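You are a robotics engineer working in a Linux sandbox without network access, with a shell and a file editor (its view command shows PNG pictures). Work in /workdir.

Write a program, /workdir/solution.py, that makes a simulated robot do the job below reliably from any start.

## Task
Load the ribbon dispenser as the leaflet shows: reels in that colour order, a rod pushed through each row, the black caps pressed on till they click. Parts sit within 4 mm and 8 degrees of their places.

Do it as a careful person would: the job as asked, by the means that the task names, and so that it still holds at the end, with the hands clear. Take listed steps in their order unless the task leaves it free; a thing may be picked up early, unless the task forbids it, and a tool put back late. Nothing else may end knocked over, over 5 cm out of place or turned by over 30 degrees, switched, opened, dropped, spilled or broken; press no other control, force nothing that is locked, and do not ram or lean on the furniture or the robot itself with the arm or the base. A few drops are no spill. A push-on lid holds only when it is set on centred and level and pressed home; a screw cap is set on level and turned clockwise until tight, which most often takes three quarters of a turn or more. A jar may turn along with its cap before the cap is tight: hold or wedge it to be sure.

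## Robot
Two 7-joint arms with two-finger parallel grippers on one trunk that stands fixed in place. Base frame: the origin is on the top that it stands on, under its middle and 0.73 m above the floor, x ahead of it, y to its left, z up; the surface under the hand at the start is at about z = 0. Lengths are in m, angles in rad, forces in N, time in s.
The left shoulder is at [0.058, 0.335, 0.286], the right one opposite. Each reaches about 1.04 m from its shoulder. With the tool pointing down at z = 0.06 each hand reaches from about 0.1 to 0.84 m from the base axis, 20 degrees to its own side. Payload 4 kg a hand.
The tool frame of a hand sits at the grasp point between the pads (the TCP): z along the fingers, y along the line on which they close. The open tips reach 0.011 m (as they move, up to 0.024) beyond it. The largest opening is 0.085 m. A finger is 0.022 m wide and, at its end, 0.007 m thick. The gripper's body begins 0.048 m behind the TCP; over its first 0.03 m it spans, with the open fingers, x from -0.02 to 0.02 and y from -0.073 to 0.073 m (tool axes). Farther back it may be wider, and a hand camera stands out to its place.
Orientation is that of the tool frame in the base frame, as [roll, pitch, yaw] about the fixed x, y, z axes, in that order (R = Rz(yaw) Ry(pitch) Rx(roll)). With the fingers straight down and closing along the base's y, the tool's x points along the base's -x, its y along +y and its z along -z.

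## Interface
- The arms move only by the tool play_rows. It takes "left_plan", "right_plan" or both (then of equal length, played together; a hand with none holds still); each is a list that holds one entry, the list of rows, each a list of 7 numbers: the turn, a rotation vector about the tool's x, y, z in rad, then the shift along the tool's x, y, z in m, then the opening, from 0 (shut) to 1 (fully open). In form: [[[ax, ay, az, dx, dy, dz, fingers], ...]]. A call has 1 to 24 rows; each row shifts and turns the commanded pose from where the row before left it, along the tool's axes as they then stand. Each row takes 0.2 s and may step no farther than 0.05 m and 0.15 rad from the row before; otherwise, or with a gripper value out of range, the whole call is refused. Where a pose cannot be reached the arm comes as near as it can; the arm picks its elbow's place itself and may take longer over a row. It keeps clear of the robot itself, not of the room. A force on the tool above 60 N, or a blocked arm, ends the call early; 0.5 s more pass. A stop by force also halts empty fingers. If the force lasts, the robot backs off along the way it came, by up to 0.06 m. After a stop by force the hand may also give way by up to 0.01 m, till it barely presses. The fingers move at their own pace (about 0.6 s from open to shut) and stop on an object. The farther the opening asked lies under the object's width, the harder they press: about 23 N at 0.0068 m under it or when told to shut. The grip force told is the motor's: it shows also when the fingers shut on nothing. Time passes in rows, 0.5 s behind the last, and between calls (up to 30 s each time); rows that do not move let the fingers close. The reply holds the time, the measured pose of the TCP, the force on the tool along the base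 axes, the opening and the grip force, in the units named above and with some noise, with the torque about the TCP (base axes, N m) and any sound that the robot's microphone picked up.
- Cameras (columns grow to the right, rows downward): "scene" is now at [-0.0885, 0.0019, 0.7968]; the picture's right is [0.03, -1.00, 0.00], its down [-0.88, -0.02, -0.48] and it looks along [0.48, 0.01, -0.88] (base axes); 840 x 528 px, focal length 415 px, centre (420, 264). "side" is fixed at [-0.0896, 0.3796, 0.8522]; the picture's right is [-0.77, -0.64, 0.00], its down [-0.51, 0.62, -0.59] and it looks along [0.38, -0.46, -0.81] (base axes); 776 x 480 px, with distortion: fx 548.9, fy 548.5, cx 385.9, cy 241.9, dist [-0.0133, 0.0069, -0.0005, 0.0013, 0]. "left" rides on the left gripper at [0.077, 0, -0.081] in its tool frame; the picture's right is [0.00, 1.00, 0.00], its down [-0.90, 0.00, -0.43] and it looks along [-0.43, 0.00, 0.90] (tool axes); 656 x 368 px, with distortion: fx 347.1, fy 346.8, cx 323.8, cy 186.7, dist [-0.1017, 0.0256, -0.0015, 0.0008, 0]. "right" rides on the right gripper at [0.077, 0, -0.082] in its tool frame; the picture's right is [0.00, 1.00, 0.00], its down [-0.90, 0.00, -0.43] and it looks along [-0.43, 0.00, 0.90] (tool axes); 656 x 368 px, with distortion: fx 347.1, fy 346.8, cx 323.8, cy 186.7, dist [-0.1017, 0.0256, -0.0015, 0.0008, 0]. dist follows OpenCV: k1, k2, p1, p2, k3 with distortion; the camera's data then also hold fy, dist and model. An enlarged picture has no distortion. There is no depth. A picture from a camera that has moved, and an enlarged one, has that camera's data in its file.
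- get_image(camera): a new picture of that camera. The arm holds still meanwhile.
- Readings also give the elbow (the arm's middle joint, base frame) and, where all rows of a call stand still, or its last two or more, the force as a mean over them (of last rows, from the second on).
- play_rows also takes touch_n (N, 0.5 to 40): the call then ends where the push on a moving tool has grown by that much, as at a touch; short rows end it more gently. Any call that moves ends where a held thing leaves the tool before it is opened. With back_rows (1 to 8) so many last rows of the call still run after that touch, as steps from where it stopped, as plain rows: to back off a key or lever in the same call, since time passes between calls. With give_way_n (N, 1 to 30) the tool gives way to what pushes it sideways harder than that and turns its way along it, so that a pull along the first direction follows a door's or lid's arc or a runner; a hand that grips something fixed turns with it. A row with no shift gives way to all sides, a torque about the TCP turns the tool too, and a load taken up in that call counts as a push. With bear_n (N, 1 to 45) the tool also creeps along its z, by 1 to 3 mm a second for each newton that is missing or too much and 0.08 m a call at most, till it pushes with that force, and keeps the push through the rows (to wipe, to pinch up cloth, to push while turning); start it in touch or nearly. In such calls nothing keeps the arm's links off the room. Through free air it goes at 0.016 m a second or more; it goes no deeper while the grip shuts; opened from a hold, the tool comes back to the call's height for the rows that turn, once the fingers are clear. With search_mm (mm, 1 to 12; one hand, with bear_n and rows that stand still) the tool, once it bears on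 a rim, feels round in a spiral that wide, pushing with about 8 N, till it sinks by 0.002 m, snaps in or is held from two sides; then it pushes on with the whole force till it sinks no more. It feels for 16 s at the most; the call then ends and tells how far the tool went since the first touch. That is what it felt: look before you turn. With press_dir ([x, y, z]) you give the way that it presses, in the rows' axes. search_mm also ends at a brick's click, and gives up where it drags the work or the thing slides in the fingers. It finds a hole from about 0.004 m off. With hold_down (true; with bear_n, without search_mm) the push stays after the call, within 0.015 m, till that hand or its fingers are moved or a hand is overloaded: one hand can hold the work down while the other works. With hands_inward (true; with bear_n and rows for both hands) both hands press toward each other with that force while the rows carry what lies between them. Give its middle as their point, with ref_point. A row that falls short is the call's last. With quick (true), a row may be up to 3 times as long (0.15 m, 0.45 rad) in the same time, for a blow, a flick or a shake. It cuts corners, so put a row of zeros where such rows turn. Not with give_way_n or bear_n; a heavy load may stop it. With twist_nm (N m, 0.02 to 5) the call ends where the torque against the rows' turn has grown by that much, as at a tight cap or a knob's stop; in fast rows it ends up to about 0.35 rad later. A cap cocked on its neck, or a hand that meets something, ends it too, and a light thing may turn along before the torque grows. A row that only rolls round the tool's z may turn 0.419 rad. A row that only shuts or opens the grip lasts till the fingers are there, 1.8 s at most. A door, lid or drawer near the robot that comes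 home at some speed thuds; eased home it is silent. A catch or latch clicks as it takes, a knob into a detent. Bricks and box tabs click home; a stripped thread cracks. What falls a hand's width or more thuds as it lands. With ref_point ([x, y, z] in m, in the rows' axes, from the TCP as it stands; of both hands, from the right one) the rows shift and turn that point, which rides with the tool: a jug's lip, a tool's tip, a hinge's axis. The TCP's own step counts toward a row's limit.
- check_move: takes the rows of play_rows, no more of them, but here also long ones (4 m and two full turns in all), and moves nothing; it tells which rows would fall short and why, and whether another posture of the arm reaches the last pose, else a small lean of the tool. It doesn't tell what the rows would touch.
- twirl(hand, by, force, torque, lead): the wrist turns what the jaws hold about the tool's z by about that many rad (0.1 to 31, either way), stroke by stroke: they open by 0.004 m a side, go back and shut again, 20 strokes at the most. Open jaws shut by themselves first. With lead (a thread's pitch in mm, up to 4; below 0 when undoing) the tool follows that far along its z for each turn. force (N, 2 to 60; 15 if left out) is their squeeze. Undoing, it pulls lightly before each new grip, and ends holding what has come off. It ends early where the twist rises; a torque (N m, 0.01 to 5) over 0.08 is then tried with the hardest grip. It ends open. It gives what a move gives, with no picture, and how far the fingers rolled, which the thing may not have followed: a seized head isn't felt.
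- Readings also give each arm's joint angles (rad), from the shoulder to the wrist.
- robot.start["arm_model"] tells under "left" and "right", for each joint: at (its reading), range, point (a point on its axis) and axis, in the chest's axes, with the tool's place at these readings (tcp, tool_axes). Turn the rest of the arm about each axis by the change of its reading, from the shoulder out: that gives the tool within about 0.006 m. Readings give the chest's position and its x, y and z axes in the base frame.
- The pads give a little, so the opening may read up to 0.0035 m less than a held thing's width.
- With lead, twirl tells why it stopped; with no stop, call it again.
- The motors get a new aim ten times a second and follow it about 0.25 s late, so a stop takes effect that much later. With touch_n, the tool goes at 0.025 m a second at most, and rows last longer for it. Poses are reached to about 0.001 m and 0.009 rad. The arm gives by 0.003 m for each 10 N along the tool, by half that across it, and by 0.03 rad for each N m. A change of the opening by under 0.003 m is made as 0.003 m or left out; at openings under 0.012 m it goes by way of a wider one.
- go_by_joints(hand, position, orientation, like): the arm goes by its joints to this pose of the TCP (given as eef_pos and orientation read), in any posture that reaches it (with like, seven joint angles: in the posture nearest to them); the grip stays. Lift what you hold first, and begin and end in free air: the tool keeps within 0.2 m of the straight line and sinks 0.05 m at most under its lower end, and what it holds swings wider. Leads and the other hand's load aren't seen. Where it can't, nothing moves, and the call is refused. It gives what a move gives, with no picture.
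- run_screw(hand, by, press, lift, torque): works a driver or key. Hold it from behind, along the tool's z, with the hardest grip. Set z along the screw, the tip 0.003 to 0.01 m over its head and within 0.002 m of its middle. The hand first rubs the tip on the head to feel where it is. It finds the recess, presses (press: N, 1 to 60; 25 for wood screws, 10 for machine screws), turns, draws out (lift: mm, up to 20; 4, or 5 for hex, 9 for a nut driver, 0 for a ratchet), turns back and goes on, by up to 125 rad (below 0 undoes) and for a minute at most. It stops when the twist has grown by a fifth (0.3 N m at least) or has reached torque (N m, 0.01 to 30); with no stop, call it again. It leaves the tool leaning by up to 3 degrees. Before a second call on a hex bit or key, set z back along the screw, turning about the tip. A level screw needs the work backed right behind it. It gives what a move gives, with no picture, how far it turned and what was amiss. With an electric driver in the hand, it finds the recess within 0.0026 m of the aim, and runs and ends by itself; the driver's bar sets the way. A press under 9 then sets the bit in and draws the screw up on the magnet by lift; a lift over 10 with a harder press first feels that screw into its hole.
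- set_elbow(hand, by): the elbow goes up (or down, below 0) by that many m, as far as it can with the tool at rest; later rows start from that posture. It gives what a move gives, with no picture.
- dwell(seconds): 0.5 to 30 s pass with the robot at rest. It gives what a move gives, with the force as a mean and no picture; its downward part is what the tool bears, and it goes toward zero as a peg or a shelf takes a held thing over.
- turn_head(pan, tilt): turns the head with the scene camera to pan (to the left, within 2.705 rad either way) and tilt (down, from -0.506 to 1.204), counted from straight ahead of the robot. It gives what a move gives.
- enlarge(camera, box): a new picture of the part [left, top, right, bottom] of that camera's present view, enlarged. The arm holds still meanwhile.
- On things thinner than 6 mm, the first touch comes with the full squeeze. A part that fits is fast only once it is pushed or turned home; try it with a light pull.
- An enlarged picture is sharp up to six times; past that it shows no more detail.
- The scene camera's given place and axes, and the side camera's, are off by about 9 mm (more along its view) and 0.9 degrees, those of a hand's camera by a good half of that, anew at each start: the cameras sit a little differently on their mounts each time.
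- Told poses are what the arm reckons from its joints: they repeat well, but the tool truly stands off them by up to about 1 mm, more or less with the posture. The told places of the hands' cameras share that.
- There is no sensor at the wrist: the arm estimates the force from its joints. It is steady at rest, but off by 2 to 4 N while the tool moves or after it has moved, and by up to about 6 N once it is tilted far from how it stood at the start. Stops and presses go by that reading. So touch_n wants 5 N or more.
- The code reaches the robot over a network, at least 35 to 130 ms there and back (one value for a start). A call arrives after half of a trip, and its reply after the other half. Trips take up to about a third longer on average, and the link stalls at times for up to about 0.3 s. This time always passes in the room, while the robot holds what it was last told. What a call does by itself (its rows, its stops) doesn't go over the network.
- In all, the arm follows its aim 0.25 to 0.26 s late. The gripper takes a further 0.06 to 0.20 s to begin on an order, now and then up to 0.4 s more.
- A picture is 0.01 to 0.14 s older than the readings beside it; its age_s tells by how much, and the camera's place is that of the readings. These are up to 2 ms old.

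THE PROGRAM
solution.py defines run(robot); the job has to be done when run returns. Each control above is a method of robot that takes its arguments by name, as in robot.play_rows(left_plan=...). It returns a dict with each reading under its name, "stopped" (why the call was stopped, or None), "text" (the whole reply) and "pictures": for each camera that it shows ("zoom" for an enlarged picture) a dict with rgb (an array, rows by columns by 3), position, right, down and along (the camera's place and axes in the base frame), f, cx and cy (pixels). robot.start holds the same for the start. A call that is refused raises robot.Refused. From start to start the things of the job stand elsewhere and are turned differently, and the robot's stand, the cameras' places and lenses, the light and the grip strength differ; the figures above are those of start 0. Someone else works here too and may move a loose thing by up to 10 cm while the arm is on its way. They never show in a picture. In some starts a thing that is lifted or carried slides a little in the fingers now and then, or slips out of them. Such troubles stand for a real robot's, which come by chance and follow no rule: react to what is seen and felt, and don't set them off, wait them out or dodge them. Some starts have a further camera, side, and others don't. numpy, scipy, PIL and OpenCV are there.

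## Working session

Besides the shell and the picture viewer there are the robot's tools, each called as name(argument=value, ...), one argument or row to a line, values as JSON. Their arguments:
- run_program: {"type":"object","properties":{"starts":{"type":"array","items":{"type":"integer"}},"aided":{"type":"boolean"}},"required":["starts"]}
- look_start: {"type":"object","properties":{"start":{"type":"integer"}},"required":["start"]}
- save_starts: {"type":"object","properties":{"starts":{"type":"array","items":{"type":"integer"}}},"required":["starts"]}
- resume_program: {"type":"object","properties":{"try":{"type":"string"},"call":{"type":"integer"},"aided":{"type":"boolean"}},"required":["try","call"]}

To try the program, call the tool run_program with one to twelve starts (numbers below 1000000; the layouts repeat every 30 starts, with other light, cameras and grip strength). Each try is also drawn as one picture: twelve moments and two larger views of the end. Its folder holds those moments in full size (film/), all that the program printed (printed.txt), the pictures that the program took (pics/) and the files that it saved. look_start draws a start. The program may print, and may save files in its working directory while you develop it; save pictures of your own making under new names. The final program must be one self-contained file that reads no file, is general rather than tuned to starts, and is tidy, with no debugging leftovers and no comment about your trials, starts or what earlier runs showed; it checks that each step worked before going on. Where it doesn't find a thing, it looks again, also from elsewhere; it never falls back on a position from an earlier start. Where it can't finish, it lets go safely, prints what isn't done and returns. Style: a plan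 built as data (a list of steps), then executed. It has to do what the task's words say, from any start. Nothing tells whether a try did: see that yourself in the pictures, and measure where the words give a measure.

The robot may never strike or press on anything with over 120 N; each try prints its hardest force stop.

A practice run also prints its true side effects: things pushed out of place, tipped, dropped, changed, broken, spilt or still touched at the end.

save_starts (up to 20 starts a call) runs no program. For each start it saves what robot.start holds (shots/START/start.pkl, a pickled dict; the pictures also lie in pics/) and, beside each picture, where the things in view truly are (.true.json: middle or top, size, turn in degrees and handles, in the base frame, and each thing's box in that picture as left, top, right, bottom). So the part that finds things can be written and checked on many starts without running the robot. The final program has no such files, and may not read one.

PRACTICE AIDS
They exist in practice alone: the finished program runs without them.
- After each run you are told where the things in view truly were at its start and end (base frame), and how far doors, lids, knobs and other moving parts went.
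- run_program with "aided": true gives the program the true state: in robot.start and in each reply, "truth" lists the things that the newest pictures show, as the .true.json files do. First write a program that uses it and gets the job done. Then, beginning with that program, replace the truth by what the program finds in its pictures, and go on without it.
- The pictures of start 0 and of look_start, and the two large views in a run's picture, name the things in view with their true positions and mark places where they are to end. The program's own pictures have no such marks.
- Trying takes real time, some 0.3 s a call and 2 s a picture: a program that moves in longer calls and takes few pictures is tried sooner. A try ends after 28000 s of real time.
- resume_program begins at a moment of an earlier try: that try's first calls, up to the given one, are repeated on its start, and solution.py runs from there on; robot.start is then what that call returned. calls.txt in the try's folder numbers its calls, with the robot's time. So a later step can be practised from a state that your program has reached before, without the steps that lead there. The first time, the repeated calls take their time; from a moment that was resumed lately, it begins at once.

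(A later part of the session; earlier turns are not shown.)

View /workdir/runs/060_start71168/film.png

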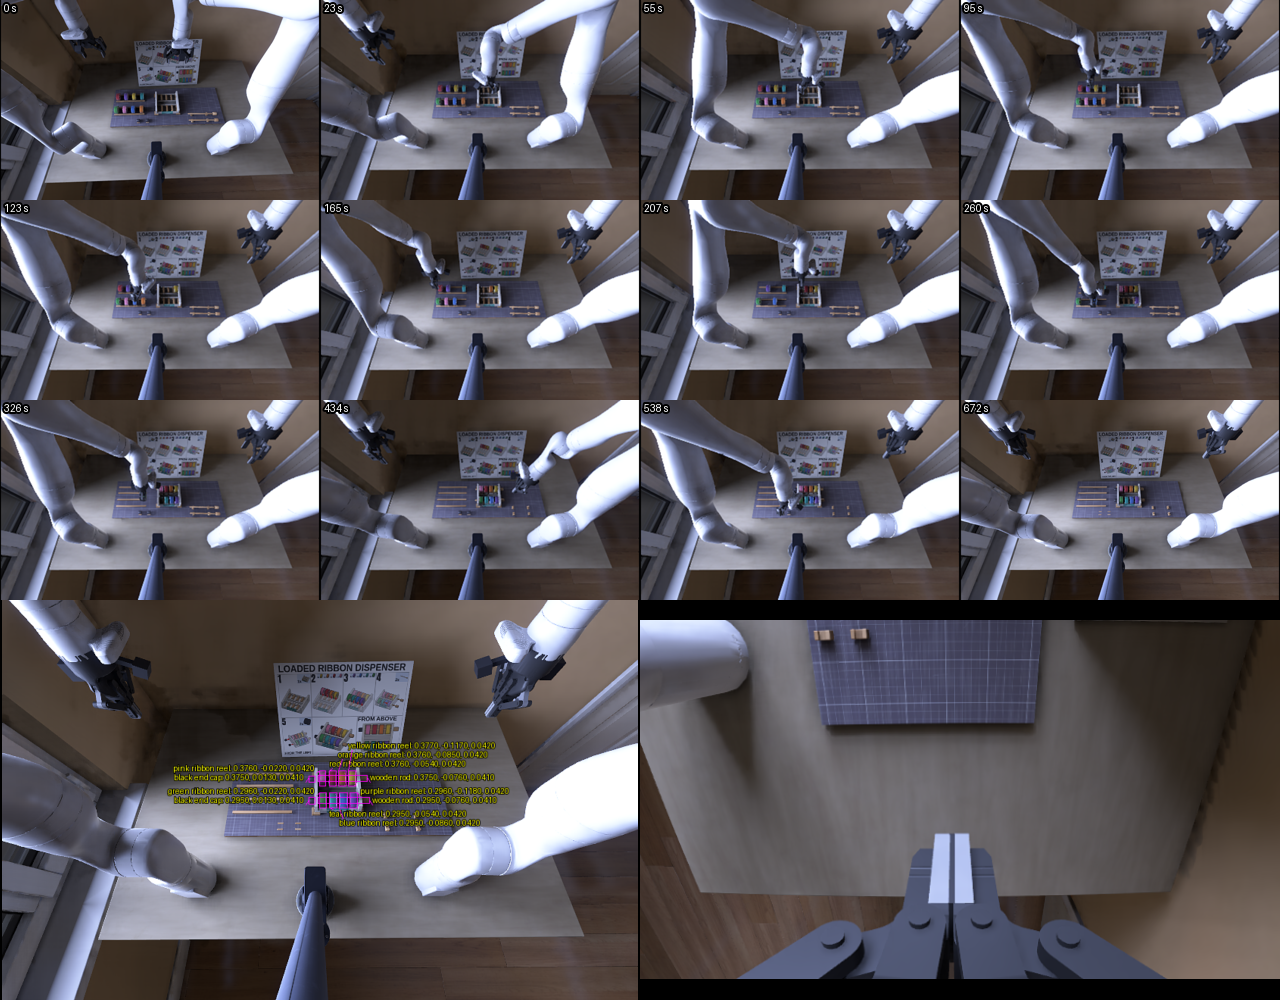

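```bash
cd /workdir && sed -n 420,900p solution.py
```

```text
        return found.fit_with_hand_camera(views, spans), found, views[0].camera.mount

    fits = []
    for wide, x, y, ahead in product(((0.024,), ()), *[(0, 0.018, -0.018)] * 3):
        fits.append(fit(guess.place + [x, y, 0], np.r_[ahead * Z, 0, 0, 0], (*wide, 0.012, 0.012, 0.006, 0.006)))
        if fits[-1][0] > WELL_AGREED:
            break
    for _ in range(2):
        _, found, mount = max(fits, key=itemgetter(0))
        fits += [fit(found.place + sign * found.axes @ shift, mount, (0.006,))
                 for sign in (1, -1) for shift in (PITCH * Y, 2 * ROW_X * X)]
    return max(fits, key=itemgetter(0))


def dispenser_guesses(view):
    """Places where the view shows two pale bars as long and as far apart as the walls."""
    pale, cell, found = np.log(blur(view.rgb.min(2), 0.7) + 10), 0.002, []
    for yaw in np.radians(np.arange(-45, 46, 3)):
        grid = plane_grid(np.array([0.38, 0, WALL_Z]), heading(yaw), heading(yaw + np.pi / 2), 0.45, 0.6, cell)
        top = sample(pale, view.project(grid))
        ridge = np.tanh(top - np.maximum(np.roll(top, 9, 1), np.roll(top, -9, 1)))
        beyond = cv2.blur(ridge, (3, 9))
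        bar = cv2.blur(ridge, (3, 69)) - 0.1 * (np.roll(beyond, 41, 0) + np.roll(beyond, -41, 0))
        score = np.minimum(np.roll(bar, 34, 1), np.roll(bar, -34, 1))
        found += [(value, *grid[row, column, :2], yaw) for value, row, column in peaks(score, 3, 25)]
    guesses = []
    for _, *place in sorted(found, reverse=True):
        if all(norm(np.subtract(place, other)[:2]) > 0.05 for other in guesses):
            guesses.append(place)
    return guesses[:3]


# ---------------------------------------------------------------- reels, rods and caps

@dataclass(frozen=True)
class Kind:
    """A sort of part, turned about its axis. The axis points to a rod's tip and out of a cap's bore."""
    name: str
    hand: str
    bodies: tuple  # cylinders: radius, from, to, and the count of points on each side line
    width: float  # where it is gripped
    opening: float  # of the fingers, to go round it
    depth: float  # of its axis beyond the TCP
    grips: tuple  # places along the axis to grip it by, the best first
    spots: int  # how many spots of its colour are tried in a picture
    bevels: tuple = (0, 0)  # of its ends
    rings: tuple = ()  # circles on its ends: radius and place along the axis
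    bands: tuple = ()  # circles round its flank, likewise

    @property
    def reach(self):
        return max(np.hypot(radius, end) for radius, *ends, _ in self.bodies for end in ends)


ROD_TIP, ROD_NECK, ROD_END, ROD_RADIUS, CAP_END, RIBBON_RADIUS = 0.0915, -0.0675, -0.0915, 0.004, 0.009, 0.023
REEL = Kind("reel", "left", ((0.024, -0.010, 0.010, 3),), 0.048, 0.066, 0.013, (0, 0.005, -0.005), 4,
            rings=tuple(product((0.0065, 0.012, 0.017), (0.010, -0.010))), bands=((0.024, 0.0085), (0.024, -0.0085)))
ROD = Kind("rod", "right", ((ROD_RADIUS, ROD_NECK, ROD_TIP, 16), (0.010, ROD_END, ROD_NECK, 5)),
           0.008, 0.017, 0.019, (-0.05, -0.035, -0.02, -0.0085), 12, bevels=(0.001, 0.001))
CAP = Kind("cap", "left", ((0.0099, -CAP_END, CAP_END, 7),), 0.0195, 0.034, 0.020, (-0.005, 0, 0.005), 16,
           bevels=(0.0015, 0.0005), rings=((0.0042, CAP_END),))
LYING_Z = 0.028
SURE, UNSEEN = 0.4, 0.55  # the score of a match that is trusted, and of a piece of shaft that can't be seen
ROUGH = ((0.003, 40), (0.0015, 12), (0.0007, 3))
EXACT = ((0.003, 120), (0.0015, 60), (0.0008, 30), (0.0004, 8), (0.0002, 2))


class Outline:
    """The edges of a kind of part as one view would show them, for many poses at once."""

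    def __init__(self, kind, colour, view, point, entry=None):
        self.view, self.scale, self.layers = view, view.scale(point), {}
        self.entry = entry if kind is ROD else None
        self.image = np.dstack([view.crisp_edges(point, 4 if kind is CAP else 0), view.likeness(colour, point)])
        self.colour_weight = 0.15 if kind is CAP else 0.3
        rows = []  # place along the axis, radius, angle from the eye, length, body, facing, on the flank, side line

        def circle(radius, along, body, facing, on_flank, count):
            rows.extend((along, radius, angle, 2 * np.pi * radius / count, body, facing, on_flank, 0)
                        for angle in round_of(count))

        for body, (radius, start, end, count) in enumerate(kind.bodies):
            piece = (end - start - sum(kind.bevels)) / count
            rows += [(start + kind.bevels[0] + piece * (k + 0.5), min(radius, RIBBON_RADIUS), side * np.pi / 2,
                      piece, body, 0, 0, 1) for k in range(count) for side in (1, -1)]
            for along, facing, bevel in zip((start, end), (-1, 1), kind.bevels):
                circle(radius - bevel, along, body, facing, 1, 22 if radius > 0.005 else 6)
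        for radius, along in kind.rings:
            circle(radius, along, 0, np.sign(along), 0, 10)
        for radius, along in kind.bands:
            circle(radius, along, 0, 0, 1, 22)
        self.along, self.radius, angle, self.length, body, self.facing, on_flank, side = np.float32(rows).T
        self.on_flank, self.side, self.cos = on_flank > 0, side > 0, np.cos(angle)
        self.middle = np.float32([(start + end) / 2 for _, start, end, _ in kind.bodies])[body.astype(int)]
        self.bodies = np.float32(body[:, None] == range(len(kind.bodies)))
        self.girth = np.float32([np.pi * radius + 2 * (end - start) for radius, start, end, _ in kind.bodies])
        self.points = np.column_stack([self.along, self.radius * self.cos, self.radius * np.sin(angle)])
        self.ways = np.column_stack([side, -np.sin(angle) * (1 - side), self.cos * (1 - side)])

    def trace(self, states):
        """Pixel places, outward normals and bodies' middles; weights as an edge and as a bound."""
        centre = np.float32((states[:, :3] - self.view.eye) @ self.view.axes)
        axis = np.float32(states[:, 3:] @ self.view.axes)
        eye_along = -(centre * axis).sum(1, keepdims=True)
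        to_eye = -centre - eye_along * axis
        axes = np.stack([axis, unit(to_eye), np.cross(axis, unit(to_eye))], 1)
        points, ways = centre[:, None] + self.points @ axes, self.ways @ axes
        middle = centre[:, None] + self.middle[:, None] * axis[:, None]
        xy, middle = (p[..., :2] / np.maximum(p[..., 2:], 0.005) for p in (points, middle))
        normal = (ways[..., :2] - xy * ways[..., 2:])[..., ::-1] * np.float32([1, -1])
        stretch = norm(normal) + 1e-6
        normal *= (np.sign((normal * (xy - middle)).sum(-1)) / stretch)[..., None]
        face = (eye_along - self.along) * self.facing / norm(centre)[:, None]
        flank = self.on_flank & (self.cos * norm(to_eye)[:, None] > self.radius)
        edge = np.where(flank | self.side, 1, np.clip(4 * face, 0, 1) * np.where(self.on_flank, 1, 0.7))
        bound = self.on_flank & (self.facing != 0) & ((face > 0) != flank) | self.side
        uv, middle = (p * self.view.focal + np.float32(self.view.centre) for p in (xy, middle))
        weight = self.length * np.minimum(stretch, 1) * self.view.inside(uv, 4)
        return uv, normal, middle, edge * weight, bound * weight

    def score(self, states, coarseness):
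        """From about 0 to 1, how well the picture bears out each pose by its edges and its colour."""
        width = max(0.8, 0.6 * max(coarseness, 0.0004) * self.scale)
        if coarseness not in self.layers:
            layer = blur(self.image, width)
            layer[..., :2] *= 2.5 * width
            layer[..., :2] /= np.maximum(1, norm(layer[..., :2]))[..., None]
            self.layers[coarseness] = layer
        uv, normal, middle, edge, bound = self.trace(states)
        gap = (1.5 * width + 0.0005 * self.scale) * normal
        on, inner, outer, core = (sample(self.layers[coarseness], places) for places in
                                  (uv, uv - gap, uv + gap, (uv + middle) / 2))
        x, y = np.moveaxis(normal, -1, 0)
        aligned = np.maximum(on[..., 0] * (x * x - y * y) + on[..., 1] * 2 * x * y, 0)
        coloured = ((inner + core) / 2 - outer)[..., 2]
        if self.entry:
            unseen = (self.along > self.entry(states[:, :3], states[:, 3:])[:, None] + 0.003) & (self.radius < 0.005)
            aligned[unseen] = coloured[unseen] = UNSEEN
        edges = (aligned * edge) @ self.bodies / (edge @ self.bodies + 0.4 * self.girth)
        colour = (coloured * bound) @ self.bodies / (bound @ self.bodies + 0.1 * self.girth)
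        by_body = 1.3 * (1 - self.colour_weight) * edges + self.colour_weight * colour
        return (by_body.mean(1) + by_body.min(1)) / 2


def round_of(count):
    return (np.arange(count) + 0.5) * 2 * np.pi / count


def with_unit_axes(states):
    return np.column_stack([states[:, :3], unit(states[:, 3:])])


def lying(states):
    """The poses, kept to the heights at which a part can lie."""
    return np.column_stack([states[:, :2], np.clip(states[:, 2], 0.008, 0.07), unit(states[:, 3:])])


@dataclass(eq=False)
class Part:
    """One reel, rod or cap, and where it was last seen."""
    kind: Kind
    colour: str
    centre: np.ndarray = None
    axis: np.ndarray = None
    score: float = 0.0

    def __str__(self):
        return f"{self.colour} {self.kind.name}"

    def at(self, along):
        return self.centre + along * self.axis

    def distance(self, points):
        along = (points - self.centre) @ self.axis
        across = norm(points - self.centre - along[..., None] * self.axis)
        outs = [np.stack([across - radius, np.maximum(start - along, along - end)], -1)
                for radius, start, end, _ in self.kind.bodies]
        return np.min([norm(np.maximum(out, 0)) + np.minimum(out.max(-1), 0) for out in outs], 0)

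    def points(self):
        """Points all over its surface."""
        local = [(along, radius * np.cos(angle), radius * np.sin(angle))
                 for radius, start, end, count in self.kind.bodies
                 for along in np.linspace(start, end, count) for angle in round_of(12)]
        return self.centre + np.array(local) @ frame(self.axis, RANDOM.normal(size=3)).T

    def match(self, views, states, tidy=with_unit_axes, levels=EXACT, entry=None):
        """The part as these views show it, sought from those poses."""
        outlines = [Outline(self.kind, self.colour, view, states[:, :3].mean(0), entry) for view in views]
        seen = self.best_match(outlines, states, tidy, levels)
        if self.kind is CAP and sum(seen.bore_evidence(view) for view in views) < 0:
            seen.axis = -seen.axis
        return seen

    def best_match(self, outlines, states, tidy, levels):
        state, score = climb(lambda states, coarseness: np.mean([o.score(states, coarseness) for o in outlines], 0),
                             tidy(states), np.repeat([1, 1.3 / self.kind.reach], 3), levels, tidy)
        return Part(self.kind, self.colour, state[:3], state[3:], score)

    def bore_evidence(self, view):
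        """Above zero where the view shows a cap's dark bore on its axis' end, or a blank face on the other."""
        facing = unit(view.eye - self.centre) @ self.axis
        face, across = self.at(np.copysign(CAP_END, facing)), frame(self.axis, view.eye - self.centre)[:, 1:]
        ring = np.array([heading(angle)[:2] for angle in round_of(16)]) @ across.T
        bore, rim = (np.median(sample(view.rgb.mean(2), view.project(face + radius * ring))) + 3
                     for radius in (0.002, 0.0072))
        return facing * abs(facing) * np.clip(np.log(rim / bore) - 0.2, -0.25, 0.25)

    def has_its_colour(self, views):
        """Whether, in these views, no other ribbon's colour suits a reel better than its own."""
        points = self.centre + 0.8 * (self.points() - self.centre)

        def share(colour):
            return sum(sample(view.likeness(colour, self.centre), view.project(points)).sum() for view in views)

        return self.kind is not REEL or max(RIBBONS, key=share) == self.colour

    def sightings(self, view, odds, entry):
        """Matches at the likeliest spots of one view, weighed by the odds that it lies there."""
        outline, found = Outline(self.kind, self.colour, view, view.on_level(view.size / 2, LYING_Z), entry), []
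        size, likeness = self.kind.bodies[-1][0] * outline.scale / 2, np.maximum(outline.image[..., 2], 0)
        spots = [(value * odds(spot, view) ** 3, *spot)
                 for value, row, column in peaks(blur(likeness, size) - blur(likeness, 3 * size), 50, int(3 * size))
                 for spot in [view.on_level(np.array([column, row]), LYING_Z)] if value > 0.08]
        for value, *spot in sorted(spots, reverse=True)[:self.kind.spots]:
            if value > 0:
                states = poses_near(np.array(spot), 0.008, count=2500)
                if self.kind is ROD:
                    states[:, 3:] = unit(flat(states[:, 3:])) + 0.04 * Z
                    states[:, :3] -= (ROD_NECK + ROD_END) / 2 * states[:, 3:]
                seen = self.best_match([outline], states, lying, ROUGH)
                centre = view.on_level(view.project(seen.centre), LYING_Z)
                found.append(replace(seen, centre=centre, score=seen.score * odds(centre, view)))
        return found


def poses_near(centre, spread, axis=None, wobble=0.0, count=3000):
    """Random poses round a place, turned any way unless an axis is given."""
    axes = RANDOM.normal(size=(count, 3))
    return np.column_stack([centre + spread * RANDOM.normal(size=(count, 3)),
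                            axes if axis is None else axis + wobble * axes])


# ---------------------------------------------------------------- the leaflet

SHEET_HALF, SHEET_HEIGHT, SHEET_LEAN, STAND_DEPTH = 0.21, 0.297, 0.52, 0.2
# On the sheet, to the right of its middle and up from its foot: the reels of its view from above.
PATCHES = np.array([(0.1574 - 0.0229 * k, up) for up in (0.0923, 0.035) for k in range(4)])
SHEET_CORNERS = np.array([(-SHEET_HALF, 0), (SHEET_HALF, 0), (SHEET_HALF, SHEET_HEIGHT), (-SHEET_HALF, SHEET_HEIGHT)])


def on_sheet(places, marks):
    """Points of the sheet for each of its places: x and y of its foot's middle, yaw and lean."""
    x, y, yaw, lean = places.T[..., None]
    right, up = marks.T
    back = up * np.sin(lean)
    return np.stack([x + back * np.cos(yaw) + right * np.sin(yaw), y + back * np.sin(yaw) - right * np.cos(yaw),
                     up * np.cos(lean)], -1)


class Leaflet:
    """The leaflet on its stand, found as a pale sheet in a view."""

    def __init__(self, view):
        pale, scale = np.log(view.rgb.min(2) + 10), view.scale(0.5 * X)
        pale = cv2.morphologyEx(pale, cv2.MORPH_CLOSE, np.ones((7, 7), np.uint8))
        sides = np.roll(SHEET_CORNERS, -1, 0) - SHEET_CORNERS
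        border = np.concatenate([SHEET_CORNERS + t * sides for t in np.linspace(0.04, 0.96, 12)])
        outward = np.tile(unit(sides)[:, ::-1] * [1, -1], (12, 1))

        def score(places, coarseness):
            light, gap = blur(pale, max(0.7, 0.5 * coarseness * scale)), (0.002 + coarseness) * outward
            inner, outer = (view.project(on_sheet(places, marks)) for marks in (border - gap, border + gap))
            return (np.tanh(5 * (sample(light, inner) - sample(light, outer))) * view.inside(outer)).mean(1)

        places = RANDOM.uniform([0.3, -0.5, -0.5, SHEET_LEAN], [0.7, 0.5, 0.5, SHEET_LEAN], (8000, 4))
        self.place, self.score = climb(score, places, np.array([1, 1, 4, 2]),
                                       ((0.02, 40), (0.01, 20), (0.005, 5), (0.002, 2), (0.001, 1)))

    def at(self, marks):
        return on_sheet(self.place, np.asarray(marks))

    def distance(self, points):
        x, y, z = np.moveaxis((points - flat(self.place[:3])) @ turn(self.place[2] * Z), -1, 0)
        lean = self.place[3]
        return np.max([z * np.sin(lean) - x * np.cos(lean), abs(y) - SHEET_HALF, x - STAND_DEPTH,
                       z - SHEET_HEIGHT * np.cos(lean)], 0)

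    def read(self, view):
        """The colours in the order of loading: the far row from the right, then the near row.

        Each is told by how it differs from the mean of them all, which the light on the sheet leaves as it is.
        """
        tint, known, readings = view.tint_and_shade()[0], np.array(list(RIBBONS.values())), []
        for shift in product(np.arange(-0.008, 0.0081, 0.002), (-0.006, 0, 0.006)):
            marks = [PATCHES + shift + offset for offset in product((-0.003, 0, 0.003), (-0.008, 0, 0.008))]
            seen = sample(tint, view.project(np.array([self.at(mark) for mark in marks]))).mean(0)
            misses = norm((seen - seen.mean(0))[:, None] - (known - known.mean(0)))
            patch, colour = linear_sum_assignment(misses)
            readings.append((misses[patch, colour].max(), [list(RIBBONS)[k] for k in colour]))
        worst, colours = min(readings)
        return colours if worst < 0.16 else None


# ---------------------------------------------------------------- the arms

WIDEST = 0.085
LEAST_SPAN, MOST_SPAN, MOST_ACROSS, MOST_OUT = 0.258, 0.70, 0.5, 0.125  # from a shoulder to its wrist
CAMERA_SEAT, CAMERA_WAY = np.array([0.077, 0, -0.081]), np.array([-0.43, 0, 0.90])
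BODY_FRONT = -0.048  # where the gripper's body begins, behind the TCP


class Pose(NamedTuple):
    """A place and axes of the tool."""
    p: np.ndarray
    R: np.ndarray

    def at(self, local):
        return self.p + local @ self.R.T

    def moved(self, shift):
        return Pose(self.p + shift, self.R)

    def back(self, distance):
        return self.moved(-distance * self.R[:, 2])

    def raised(self, height):
        return self.moved(max(0, height - self.p[2]) * Z)

    def turned(self, vector, pivot):
        return Pose(pivot + turn(vector) @ (self.p - pivot), turn(vector) @ self.R)

    def toward(self, other, share):
        return Pose(self.p + share * (other.p - self.p), self.R @ turn(share * rotvec(self.R.T @ other.R)))

    def turn_to(self, other):
        return norm(rotvec(self.R.T @ other.R))

    @property
    def tilt(self):
        return angle_between(self.R[:, 2], -Z)


def finger_reach(opening):
    """How far the finger tips stand beyond the TCP."""
    return 0.024 - 0.057 * (1 - np.sqrt(1 - (opening / 0.114 - 0.103) ** 2))


@cache
def hand_points(opening):
    """Points all over the pads, finger links, body, wrist and camera, in the tool's frame."""
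    tip, gap = finger_reach(opening), opening / 2
    blocks = [((-0.011, 0.011), (gap, gap + 0.007), (tip - 0.037, tip), 0.008),
              ((-0.0135, 0.0135), (gap, gap + 0.025), (BODY_FRONT, tip - 0.037), 0.014),
              ((-0.02, 0.02), (0, 0.073), (-0.078, BODY_FRONT), 0.02),
              ((-0.04, 0.04), (0, 0.045), (-0.33, -0.085), 0.045),
              ((0.045, 0.1), (0, 0.025), (-0.115, -0.068), 0.028)]
    half = np.array([point for *spans, cell in blocks for point in
                     product(*(np.linspace(a, b, int(np.ceil((b - a) / cell)) + 1) for a, b in spans))])
    return np.concatenate([half, half * [1, -1, 1]])


def squared(axes):
    """Axes in the tool's frame as the pads leave them: lying along their faces, or straight across."""
    return unit(axes * np.where(abs(axes[..., 1:2]) > 0.7, Y, X + Z))


class Hold(Part):
    """A part as it lies in the tool's frame, gripped by its flank or by its two end faces."""

    @property
    def by_faces(self):
        return abs(self.axis[1]) > 0.7

    @property
    def gripped(self):
        """The place along its axis where the pads' middles meet its flank."""
        return -self.centre[0] / self.axis[0]

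    @property
    def width(self):
        return 2 * self.kind.bodies[0][2] if self.by_faces else self.kind.width

    @property
    def opening(self):
        return self.width + 0.008 if self.by_faces else self.kind.opening

    def tool_for(self, centre, axis, roll=0.0):
        """The pose of the tool that puts the part there, rolled about its axis from the most upright one."""
        R = turn(roll * axis) @ frame(axis, -Z if abs(axis[2]) < 0.99 else X) @ frame(self.axis, Z).T
        return Pose(centre - R @ self.centre, R)


class Arm:
    """One arm: its readings, the pose that it was last told, and what it holds."""

    def __init__(self, robot, side):
        self.robot, self.side, self.camera = robot, side, Camera(side)
        self.inward = -Y if side == "left" else Y
        self.rest = Pose(np.array([0.36, 0, 0.36]) - 0.4 * self.inward, frame(self.inward))
        model = robot.start["arm_model"][side]
        points, axes = np.array(model["point"]), np.array(model["axis"])
        self.shoulder = np.array([*points[0, :2], points[1, 2]]) + robot.start["chest position"]
        links = np.diff([points[1], points[3], points[5], model["tcp"]], axis=0)
        self.upper, self.lower, self.hand = norm(links)
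        self.roll_signs = np.sign((axes[::2] * [Z, *links]).sum(1))
        self.part, self.hold, self.held_width, self.clicked = None, None, 0, False
        self.read(robot.start)
        self.aim, self.opening = self.pose, self.width

    def read(self, reply):
        self.pose = Pose(np.array(reply[f"{self.side}_eef_pos"]),
                         Rotation.from_euler("xyz", reply[f"{self.side}_orientation"]).as_matrix())
        self.width, self.force = reply[f"{self.side}_width"], np.array(reply[f"{self.side}_wrist_force"])
        self.joints, self.elbow = np.array(reply[f"{self.side}_joint angles"]), np.array(reply[f"{self.side}_elbow"])
        self.clicked |= any(sound in str(reply.get("heard")) for sound in ("snap", "click"))

    def look(self):
        return View(self.robot.get_image(camera=self.side)["pictures"][self.side], self.camera)

    def wrist(self, pose):
        return pose.back(self.hand).p - self.shoulder

    def posture(self, pose):
        """The joint angles that reach the pose with the elbow straight up."""
        wrist, tool = self.wrist(pose), pose.R[:, 2]
        across = unit(np.cross(Z, wrist))
        elbow = np.arccos(np.clip((wrist @ wrist - self.upper ** 2 - self.lower ** 2)
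                                  / (2 * self.upper * self.lower), -1, 1))
        lift = angle_between(Z, wrist) - np.arctan2(self.lower * np.sin(elbow), self.upper + self.lower * np.cos(elbow))
        forearm = turn((lift + elbow) * across) @ Z
        hinge = unit(np.cross(forearm, tool))
        rolls = self.roll_signs * [angle_about(Z, Y, across), 0, angle_about(forearm, across, hinge),
                                   angle_about(tool, hinge, -pose.R[:, 1])]
        return np.insert(rolls, [1, 2, 3], [lift, elbow, angle_between(forearm, tool)])

    def reaches(self, pose):
        """Whether the pose is within the joints' ranges, and clear of the resting other arm and of side walls."""
        wrist = self.wrist(pose)
        return (LEAST_SPAN - 0.002 < norm(wrist) < MOST_SPAN and
                wrist @ (self.inward - 0.2 * X) < MOST_ACROSS and wrist @ self.inward > -MOST_OUT and
                (abs(self.posture(pose)) < [2.2, 2.0, 1, 3, 2.0, 1.95, 2.7]).all())

    @property
    def strayed(self):
        """Whether the arm has wandered far from the posture with the elbow up."""
        return abs(self.joints - self.posture(self.pose)).max() > 1.1

    def leaned(self, pose, axis=Y, pivot=None, least=LEAST_SPAN):
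        """The pose, leaned about the axis just so far that the wrist keeps clear of the shoulder."""
        axis = axis * np.sign(np.cross(axis, -pose.R[:, 2]) @ (pose.p - self.shoulder + 0.1 * X))
        for angle in np.arange(0, 0.9, 0.01):
            leaned = pose.turned(angle * axis, pose.p if pivot is None else pivot)
            if norm(self.wrist(leaned)) >= least:
                break
        return leaned

    def unwound(self, start, end):
        """Poses from start to end, turning the long way round if that keeps the last joint within its range."""
        def way(twist):
            plain = Pose(end.p, end.R @ turn(-twist * Z))
            return [Pose(p, R @ turn(share * twist * Z)) for share in np.linspace(0, 1, 9)
                    for p, R in [start.toward(plain, share)]]

        def strain(poses):
            return max(2.8, *abs(np.unwrap([self.posture(self.leaned(pose))[6] for pose in poses])))

        return min(map(way, (0, 3, -3)), key=strain)

    def path(self, way, step):
        """Poses along the way, each within one row of the last, leaned where they pass the shoulder."""
        poses = [self.aim]
        for start, end in zip([self.aim, *way], way):
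            count = int(max(norm(end.p - start.p) / step, start.turn_to(end) / 0.125) + 0.999) or 1
            for k in range(1, count + 1):
                last, pose = poses[-1], start.toward(end, k / count)
                pose = pose if end is way[-1] and k == count else self.leaned(pose, least=LEAST_SPAN - 0.006)
                pieces = int(last.turn_to(pose) / 0.135) + 1
                poses += [last.toward(pose, (piece + 1) / pieces) for piece in range(pieces)]
        return poses[1:]
```

```bash
cd /workdir && sed -n 900,1350p solution.py
```

```text
    def plan(self, poses):
        """The rows of play_rows that lead through these poses, as its argument."""
        rows = [[*rotvec(last.R.T @ pose.R), *(pose.p - last.p) @ last.R, min(1, self.opening / WIDEST)]
                for last, pose in zip([self.aim, *poses], poses)]
        return {f"{self.side}_plan": [np.array(rows).tolist()]}

    def check_grip(self):
        """Raises if the fingers have closed further on what they hold. Unless they shut, it hangs at their tips."""
        if self.part and self.width < self.held_width - 0.003:
            self.read(self.robot.dwell(seconds=1))
            if self.width < 0.003:
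                raise Trouble(f"the {self.let_be()} slipped out of the fingers")
            self.held_width, self.hold.centre = self.width, self.hold.centre + 0.01 * Z
            raise Trouble(f"the {self.part} has slid in the fingers")

    def arrived(self, reply, goal, free):
        """Takes in the reply to a move, and tells whether it ran to its end. Raises if it went wrong."""
        self.read(reply)
        short = norm(self.pose.p - goal.p) > (0.01 if free else 0.015) or self.pose.turn_to(goal) > 0.15
        if reply["stopped"] or "out of reach" in reply["text"] or short and norm(self.force) < 12:
            self.aim = self.pose
        else:
            self.aim = goal.toward(self.pose, 0.4 if free and not short else 0)
        self.check_grip()
        if short and not reply["stopped"]:
            raise Trouble(f"the {self.side} arm fell short of its aim")
        return not reply["stopped"]

    def mind_elbow(self):
        """Raises an elbow that has swung out to the side, where it might meet the room."""
        if abs((self.elbow - self.shoulder) @ unit(np.cross(Z, self.wrist(self.pose)))) > 0.1:
            self.arrived(self.robot.set_elbow(hand=self.side, by=0.3), self.aim, False)

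    def go(self, *way, step=0.04, opening=None, touch=None, free=True):
        """Moves along the poses. With a touch force it tells whether it got there; else a stop raises."""
        self.opening = self.opening if opening is None else opening
        path, options = self.path(way, step), {"touch_n": touch} if touch else {}
        count = 24 if touch else 12
        for poses in (path[first:first + count] for first in range(0, len(path), count)):
            if free and not touch and self.pose.p[2] > 0.07:
                self.mind_elbow()
            reply = self.robot.play_rows(**self.plan(poses), **options)
            if not self.arrived(reply, poses[-1], free and not touch):
                if touch:
                    return False
                raise Trouble(f"the {self.side} arm was stopped: {reply['stopped']}")
        return True

    def feel(self, goal, force, slack, step=0.005):
        """Feels its way straight to the goal, and tells whether it came within the slack of it.

        The force is only an estimate, so a touch counts once it has come twice at the same place.
        """
        way, left = unit(goal.p - self.aim.p), np.inf
        for _ in range(8):
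            done = self.go(goal, step=step, touch=force)
            before, left = left, (goal.p - self.pose.p) @ way
            if done or left < slack:
                return True
            if left > before - 0.0015:
                break
            self.go(goal.moved(-(left + 0.003) * way))
        return False

    def grip(self, opening):
        self.go(self.aim, opening=opening, free=False)

    def take(self, part):
        """Shuts the fingers on the part."""
        with suppress(Trouble):
            self.grip(0)
        self.note_hold(part)
        if abs(self.width - self.hold.width + 0.001) > 0.0035 or norm(self.pose.p - self.aim.p) > 0.006:
            self.grip(min(WIDEST, max(self.hold.opening, self.width + 0.012)))
            raise Trouble(f"the fingers did not shut on the {part} as they should")
        self.part, self.held_width = part, self.width

    def note_hold(self, seen):
        """Keeps how the part lies in the tool's frame, where the pads centre it between them."""
        centre, axis = np.array([seen.centre - self.pose.p, seen.axis]) @ self.pose.R
        self.hold = Hold(seen.kind, seen.colour, centre * [1, 0, 1], squared(axis))

    def held(self, pose):
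        """The held part as it would lie with the tool at that pose."""
        return Part(self.hold.kind, self.hold.colour, pose.at(self.hold.centre), pose.R @ self.hold.axis)

    def let_be(self):
        """Notes that the part is no longer held, and where it was left."""
        part, left = self.part, self.held(self.pose)
        part.centre, part.axis, self.part = left.centre, left.axis, None
        return part

    def release(self):
        self.let_be()
        self.grip(self.hold.width + 0.011)

    def placing(self, hold, centre, axis):
        """The pose, as upright as can be, that puts a part there with that hold."""
        if hold.kind is REEL:
            axis = axis * np.copysign(1, (axis @ self.inward) * hold.axis[0])
        return self.leaned(hold.tool_for(centre, axis), axis, centre)

    def behind(self, point, way):
        """The pose in which the shut fingers push that way on the point.

        The left ones lie flat on it, which keeps a cap square. The right ones lean back to leave them room.
        """
        lean, overlap = (0, 0.009) if self.side == "left" else (0.365, 0.003)
        R = frame(way + lean * Z)
        return self.leaned(Pose(point - overlap * Z - R @ [0.011, 0, finger_reach(0)], R), way, point)

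    def straighten(self):
        """Goes by its joints to the rest pose, in the posture from which the whole job is within reach."""
        reply = self.robot.go_by_joints(hand=self.side, position=self.rest.p.tolist(),
                                        orientation=Rotation.from_matrix(self.rest.R).as_euler("xyz").tolist(),
                                        like=self.posture(self.rest).tolist())
        if not self.arrived(reply, self.rest, True):
            raise Trouble(f"the {self.side} arm was stopped: {reply['stopped']}")


# ---------------------------------------------------------------- the bench: seeing and getting about

HEAD_POSES = ((0, 1.1), (0.5, 1.0), (-0.5, 1.0), (0, 0.8))
# Views of the dispenser for each hand's camera: turn of the hand, height, and shift along x and y.
SURVEY_VIEWS = ((0, 0.12, 0, 0), (0.8, 0.09, 0, 0), (-0.8, 0.09, 0, 0), (0, 0.07, 0.05, 0), (0, 0.07, -0.05, 0))
# The trunk's round foot, its bracket and its pole, and the two shoulders.
ROBOT_BODY = np.array([*(box((-x, x), (-y, y), (0, 0.06)) for x, y in ((0.05, 0.022), (0.037, 0.037), (0.022, 0.05))),
                       box((-0.11, 0.073), (-0.03, 0.03), (0.06, 0.11)), box((-0.1, 0.025), (-0.03, 0.03), (0.1, 1)),
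                       *(box((0, 0.115), (s * 0.275, s * 0.39), (0, 0.33)) for s in (1, -1))])
WORKSPACE = box((-0.12, 0.68), (-0.58, 0.58), (-1, 1))[None]  # beyond it there may be walls
FINE_SPANS = (0.004, 0.003, 0.002, 0.001, 0.001)
CARRY_STEP, TRAVEL_HEIGHTS = 0.025, (0.11, 0.14, 0.19, 0.26, 0.34)


class Bench:
    """The robot and all that it knows of what stands before it."""

    def __init__(self, robot):
        self.robot, self.scene = robot, Camera("scene")
        self.arms = {side: Arm(robot, side) for side in ("left", "right")}
        self.overview = self.dispenser = self.leaflet = None
        self.parts, self.fitted, self.misses = [], [], []

    def turn_head(self, pan, tilt):
        self.robot.turn_head(pan=pan, tilt=tilt)
        self.overview = View(self.robot.get_image(camera="scene")["pictures"]["scene"], self.scene)

    def zoom(self, point, half_width, wide=None):
        """An enlarged view round that point, by the camera of the wide view or else from the head."""
        wide = wide or self.overview
        half = wide.size * np.clip(half_width * wide.scale(point) / wide.size[0], 1 / 12, 1 / 2)
        middle = np.clip(wide.project(point), half, wide.size - half)
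        reply = self.robot.enlarge(camera=wide.camera.name, box=np.r_[middle - half, middle + half].round(2).tolist())
        return View(reply["pictures"]["zoom"], wide.camera)

    def look_at(self, arm, part):
        """A view of the part by the hand's camera, enlarged if it is a cap."""
        return self.zoom(part.centre, 0.055, arm.look()) if part.kind is CAP else arm.look()

    def ready_arms(self):
        """Lifts the hands and sends them to rest, the right one first, which leaves the left one room."""
        left, right = self.arms.values()
        right.go(right.aim.raised(right.rest.p[2]), Pose(right.rest.p, right.aim.R))
        right.straighten()
        left.go(left.aim.raised(left.rest.p[2]))
        left.straighten()

    def find_dispenser(self):
        """Takes the guess whose edges agree best, allowing for how the head's camera may sit."""
        for head_pose in HEAD_POSES:
            self.turn_head(*head_pose)
            fits = []
            for guess in dispenser_guesses(self.overview):
                dispenser = Dispenser(guess)
                view = self.zoom(dispenser.at(AXLE_Z * Z), 0.16)
                dispenser.fit([view], (0.012, 0.008, 0.004, 0.002, 0.001), 0.02)
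                view.camera = replace(self.scene)
                fits.append((Dispenser(dispenser.place).fit([view], FINE_SPANS, 0.02, HEAD_MOUNT), dispenser))
                if fits[-1][0] > WELL_AGREED:
                    break
            agreement, dispenser = max(fits, key=itemgetter(0))
            if agreement > AGREED:
                self.dispenser = dispenser
                return
        raise Trouble("the dispenser is nowhere to be seen")

    def calibrate_hand(self, arm):
        """Learns how a hand's camera sits and sees colours, and tells where it finds the dispenser."""
        self.make_way(arm)
        views = []
        for angle, height, x, y in SURVEY_VIEWS:
            target = self.dispenser.at([x, y, AXLE_Z])
            arm.go(arm.leaned(Pose(target + height * Z, turn(angle * Z) @ arm.rest.R), pivot=target), opening=WIDEST)
            views.append(arm.look())
        agreement, found, arm.camera.mount = best_hand_fit(views, self.dispenser)
        if agreement < AGREED:
            raise Trouble(f"the {arm.side} camera's views of the dispenser don't agree")
        arm.camera.grey = found.grey(views)
        return found

    def calibrate(self):
        """Finds the dispenser, and with it as the target learns how each camera sits and sees colours."""
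        self.make_way()
        self.find_dispenser()
        view = self.zoom(self.dispenser.at(AXLE_Z * Z), 0.16)
        ray = view.ray(view.project(self.dispenser.at(AXLE_Z * Z)))
        right, self.dispenser = [self.calibrate_hand(self.arms[side]) for side in ("right", "left")]
        if norm(right.at(0 * Z) - self.dispenser.at(0 * Z)) > 0.005:
            raise Trouble("the hands' cameras don't agree where the dispenser is")
        self.scene.mount[3:] += rotvec(swing(ray, self.dispenser.at(AXLE_Z * Z) - view.eye)) @ view.told_axes
        if self.dispenser.fit([view], FINE_SPANS, 0, HEAD_MOUNT) < AGREED:
            raise Trouble("the head's view of the dispenser doesn't agree with the hands'")
        self.scene.grey = self.dispenser.grey([view])

    def read_leaflet(self):
        self.make_way()
        for head_pose in HEAD_POSES:
            if head_pose is not HEAD_POSES[0]:
                self.turn_head(*head_pose)
            self.leaflet = Leaflet(self.overview)
            colours = self.leaflet.read(self.zoom(self.leaflet.at(PATCHES).mean(0), 0.15))
            if colours:
                return colours
        raise Trouble("the leaflet's colours can't be made out")

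    def track_dispenser(self):
        """Follows the dispenser, should the board have shifted."""
        before = self.dispenser.place
        view = self.zoom(self.dispenser.at(AXLE_Z * Z), 0.16)
        agreement = self.dispenser.fit([view], (0.002, 0.001, 0.001), 0.002)
        if agreement < AGREED:
            self.dispenser.place = before
            agreement = self.dispenser.fit([view], (0.02, 0.008, 0.004, 0.002, 0.001), 0.01)
        if agreement < AGREED or norm((self.dispenser.place - before) * [1, 1, 0.05]) < 0.0005:
            self.dispenser.place = before
        return agreement >= AGREED

    def clearance(self, points, but=None):
        """How far the points keep from the table and all that is known to stand on it, but for one part."""
        things = [self.dispenser, self.leaflet, *(p for p in self.parts if p is not but and p.centre is not None)]
        low = points[points[:, 2] < points[:, 2].min() + 0.1]
        return min(points[:, 2].min(), box_distance(points, ROBOT_BODY).min(), -box_distance(points, WORKSPACE).max(),
                   *(thing.distance(points if thing is self.leaflet else low).min() for thing in things if thing))

    def room(self, arm, pose, opening, but=None):
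        return self.clearance(pose.at(hand_points(round(opening, 3))), but or arm.part)

    def travel(self, arm, goal, opening=None):
        """Takes the hand up, across at the lowest height that is free, and down to the goal."""
        for height in TRAVEL_HEIGHTS:
            across = arm.unwound(arm.aim.raised(height), goal.raised(height))
            rooms = [self.room(arm, pose, arm.opening) for pose in across[1:-1]]
            if arm.part:
                rooms += [self.clearance(arm.held(pose).points(), arm.part) for pose in across[1:-1]]
            if min(rooms) > 0.005:
                break
        arm.go(*across, goal, step=CARRY_STEP if arm.part else 0.04, opening=opening)

    def make_way(self, worker=None):
        """Sends the other arm, or both, to rest. An empty arm whose posture has strayed is set right there."""
        for arm in self.arms.values():
            strayed = arm.strayed and not arm.part
            if (arm is not worker or strayed) and norm(arm.aim.p - arm.rest.p) > 0.01:
                arm.go(arm.aim.raised(0.16))
                with suppress(Trouble):
                    self.travel(arm, arm.rest)
            if arm is not worker and norm(arm.aim.p - arm.rest.p) > 0.01 or arm.strayed and not arm.part:
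                arm.straighten()

    def hand_for(self, kind, point):
        """The hand that fits such parts, unless the point lies too far over on the other's side."""
        own, other = sorted(self.arms.values(), key=lambda arm: arm.side != kind.hand)
        return own if point @ own.inward < 0.2 else other

    def viewpoints(self, arm, points, distance):
        """Two free poses from which the hand's camera sees the points from different sides, past the walls."""
        point, options = points.mean(0), []
        for angle, tilt, farther in product(np.arange(-3, 3.1, 0.6), (0, 0.35, 0.7, -0.45), (0, 0.05, 0.12)):
            R = turn(tilt * unit(np.cross(point, Z))) @ turn(angle * Z) @ arm.rest.R
            pose = Pose(point - R @ (CAMERA_SEAT + (distance + farther) * CAMERA_WAY), R)
            pose = arm.leaned(pose, pivot=point)
            unseen = hidden(self.dispenser.local(points), self.dispenser.local(pose.at(CAMERA_SEAT)), np.array(WALLS))
            options.append((abs(abs(angle) - 0.6) + 3 * abs(tilt) + 15 * farther + 8 * unseen.mean(), pose))
        chosen = []
        for _, pose in sorted(options, key=itemgetter(0)):
            sight = point - pose.at(CAMERA_SEAT)
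            if (all(angle_between(sight, point - other.at(CAMERA_SEAT)) > 0.35 for other in chosen)
                    and arm.reaches(pose) and self.room(arm, pose, WIDEST) > 0.01):
                chosen.append(pose)
                if len(chosen) == 2:
                    return sorted(chosen, key=arm.aim.turn_to)
        return []

    def odds(self, part, spot, view):
        """Nil out of reach, on the leaflet's pictures and on the fingers; lower where something else stands."""
        uv = view.project(spot)
        sheet = np.float32(view.project(self.leaflet.at(SHEET_CORNERS)))
        if (box_distance(spot[None], WORKSPACE)[0] > -0.05 or box_distance(spot[None], ROBOT_BODY)[0] < 0 or
                cv2.pointPolygonTest(sheet, uv.tolist(), False) > 0 or not view.inside(uv, 12) or
                view.camera is not self.scene and uv[1] > 0.65 * view.size[1]):
            return 0
        others = [self.leaflet, *(p for p in self.parts if p.colour != part.colour and p.centre is not None)]
        crowded = (abs(self.dispenser.local(spot)[:2]) < 0.085).all() or any(o.distance(spot) < 0.022 for o in others)
        return 0.75 if crowded else 1

    def trust(self, seen, part):
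        """The match's score: nil if it is only another part, fitted already, and less where grips have failed."""
        def near(other):
            return other is not part and other.colour == seen.colour and norm(other.centre - seen.centre) < 0.015

        return 0 if any(map(near, self.fitted)) else seen.score * (0.7 + 0.3 * 0.6 ** sum(map(near, self.misses)))

    def depth(self, part):
        """How far the tip of a rod is in a row; below zero if it isn't, and for other parts."""
        return ROD_TIP - self.dispenser.entry(part.centre, part.axis) if part.kind is ROD else -np.inf

    def outside(self, part):
        """Points over the part's surface, but for the piece of a rod that is in a row."""
        points = part.points()
        return points[(points - part.centre) @ part.axis < ROD_TIP - self.depth(part)]

    def sunk(self, seen, part):
        """Whether the match lies inside the table, the dispenser, a cradle or a fitted part, as no real part can."""
        if self.depth(seen) < ROD_TIP and self.dispenser.distance(seen.centre[None])[0] < 0:
            return True
        points, things = self.outside(seen), [self.dispenser, *(other for other in self.fitted if other is not part)]
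        return min(points[:, 2].min(), *(thing.distance(points).min() for thing in things)) < -0.0045

    def fallen(self, seen, part):
        """The match as it would lie had it dropped straight down."""
        for _ in range(6):
            seen = replace(seen, centre=seen.centre - max(0, self.clearance(seen.points(), part)) * Z)
        return seen

    def closest_match(self, part, guess, views):
        """The part as close views show it near the guess. A match in mid-air is tried again from below."""
        def match(near):
            wide = (near.axis, 0.2) if part.kind is ROD else ()
            states = [poses_near(near.centre, 0.007, near.axis, 0.08), poses_near(near.centre, 0.010, *wide)]
            return part.match(views, np.concatenate(states), entry=self.dispenser.entry)

        seen = match(guess)
        fallen = self.fallen(seen, part)
        return seen if norm(fallen.centre - seen.centre) < 0.005 else max(seen, match(fallen), key=lambda m: m.score)

    def sightings(self, part, views):
        """Distinct places where the views may show the part, the likeliest first."""
        odds, found = partial(self.odds, part), []
        matches = [replace(seen, score=self.trust(seen, part))
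                   for view in views for seen in part.sightings(view, odds, self.dispenser.entry)]
        for seen in sorted(matches, key=lambda seen: -seen.score):
            if seen.score > 0.7 * SURE and all(norm(seen.centre - other.centre) > 0.025 for other in found):
                found.append(seen)
        return found

    def board_views(self):
        self.make_way()
        return [self.zoom(self.dispenser.at([0, y, LYING_Z]), 0.26) for y in (0.2, -0.2)]

    def survey(self, views, *kinds):
        """Notes where the views show the parts of these kinds that are still loose."""
        loose = [part for part in self.parts if part.kind in kinds and part not in self.fitted]
        for colour in dict.fromkeys(part.colour for part in loose):
            alike = [part for part in loose if part.colour == colour]
            found = [seen for seen in self.sightings(alike[0], views)[:len(alike)] if seen.score > SURE]
            for part, seen in zip_longest(alike, sorted(found, key=lambda seen: seen.centre @ (Y - X))):
                part.centre, part.axis = (seen.centre, seen.axis) if seen else (None, None)

    def inspect(self, part, guess, again=True):
        """Looks closely from two sides where the part is thought to be, and tells whether it is there."""
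        arm, views = self.hand_for(part.kind, guess.centre), []
        self.make_way(arm)
        with suppress(Trouble):
            for pose in self.viewpoints(arm, self.outside(guess), 0.16 + 1.1 * part.kind.reach):
                self.travel(arm, pose, WIDEST)
                views.append(self.look_at(arm, guess))
        if not views:
            return False
        seen = self.closest_match(part, guess, views)
        if self.trust(seen, part) < SURE or self.sunk(seen, part) or not seen.has_its_colour(views):
            return again and any(self.inspect(part, other, False) for other in self.sightings(part, [arm.look()])[:1])
        for twin in self.parts:
            if twin.colour == part.colour and twin.centre is not None and seen.distance(twin.centre) < 0.008:
                twin.centre = None
        sunk = np.clip(-self.clearance(seen.points(), part), 0, 0.0015)
        part.centre, part.axis = seen.centre + sunk * Z, seen.axis
        return True

    def searches(self, kind):
        """Views of ever more of the table: from the head, and then from the hand."""
        views = self.board_views()
        self.survey(views, kind)
        yield views
        yield [self.zoom(np.array([x, y, 0]), 0.3) for x in (0.5, 0.15) for y in (0.45, 0, -0.45)]
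        for y, x in product((0.3, 0, -0.3, 0.42, -0.42), (0.25, 0.5)):
            spot = x * X - y * self.arms[kind.hand].inward
            arm = self.hand_for(kind, spot)
            self.make_way(arm)
            for pose in self.viewpoints(arm, spot[None], 0.4)[:1]:
                with suppress(Trouble):
                    self.travel(arm, pose, WIDEST)
                yield [arm.look()]

    def locate(self, part):
        """Finds the part exactly: where it was last seen, or else by searching."""
        if part.centre is not None and self.inspect(part, self.fallen(part, part)):
            return
        for views in self.searches(part.kind):
            if any(self.inspect(part, seen, False) for seen in self.sightings(part, views)[:3]):
                return
        part.centre, self.misses = None, []
        raise Trouble(f"the {part} is nowhere to be seen")


# ---------------------------------------------------------------- the job

TRIES, PLACE_TOLERANCE, ANGLE_TOLERANCE = 12, 0.004, np.radians(8)
ROD_HOME, CAP_HOME = -WALL_OUT - ROD_NECK, WALL_OUT + CAP_END
ROD_BEFORE, CAP_STARTED = -WALL_OUT - ROD_TIP - 0.02, CAP_HOME + 0.004
ROD_STARTED = 0.08  # a rod that is less deep in its row tips when it is let go
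ROD_OVERHANG = ROD_STARTED + 0.017  # how far its tip has to stand before the TCP to get there
CAP_SHOWN = 0.032  # this far short of the rod, the wall doesn't hide a held cap from the hand's camera
POCKET_OFFSETS = np.array([0, 1, -1, 0.5, -0.5, 2, -2, 1.5, -1.5, 3, -3]) / 1000
HOLE_OFFSETS = 0.0025 * np.array([0 * Z, Z, -Z, X, -X])
RESTING_SPOTS = list(product((-0.09, -0.04, 0.01, 0.05, 0.095), (0.11, 0.15, 0.21, 0.27, 0.41, 0.47)))
PRESSES = range(10, 41, 3)  # the rising forces on a cap, in newtons
GIVE = 0.0004  # how far a pressing hand gives way for each newton


@dataclass(eq=False)
class Step:
    """One part and the action that fits it. Places are those of its middle, in the dispenser's frame."""
    action: Callable
    part: Part
    row: str
    brought: np.ndarray  # where the hand brings it
    place: np.ndarray  # where it ends
    tries: int = 0

    @property
    def sense(self):
        """How the part's axis ends, along the rods or against them."""
        return -1 if self.part.kind is CAP else 1

    def __str__(self):
        return f"{self.part} of the {self.row} row"


def make_plan(colours):
    """The job as a list of steps: the reels in these colours, then the rods, then the caps."""
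```

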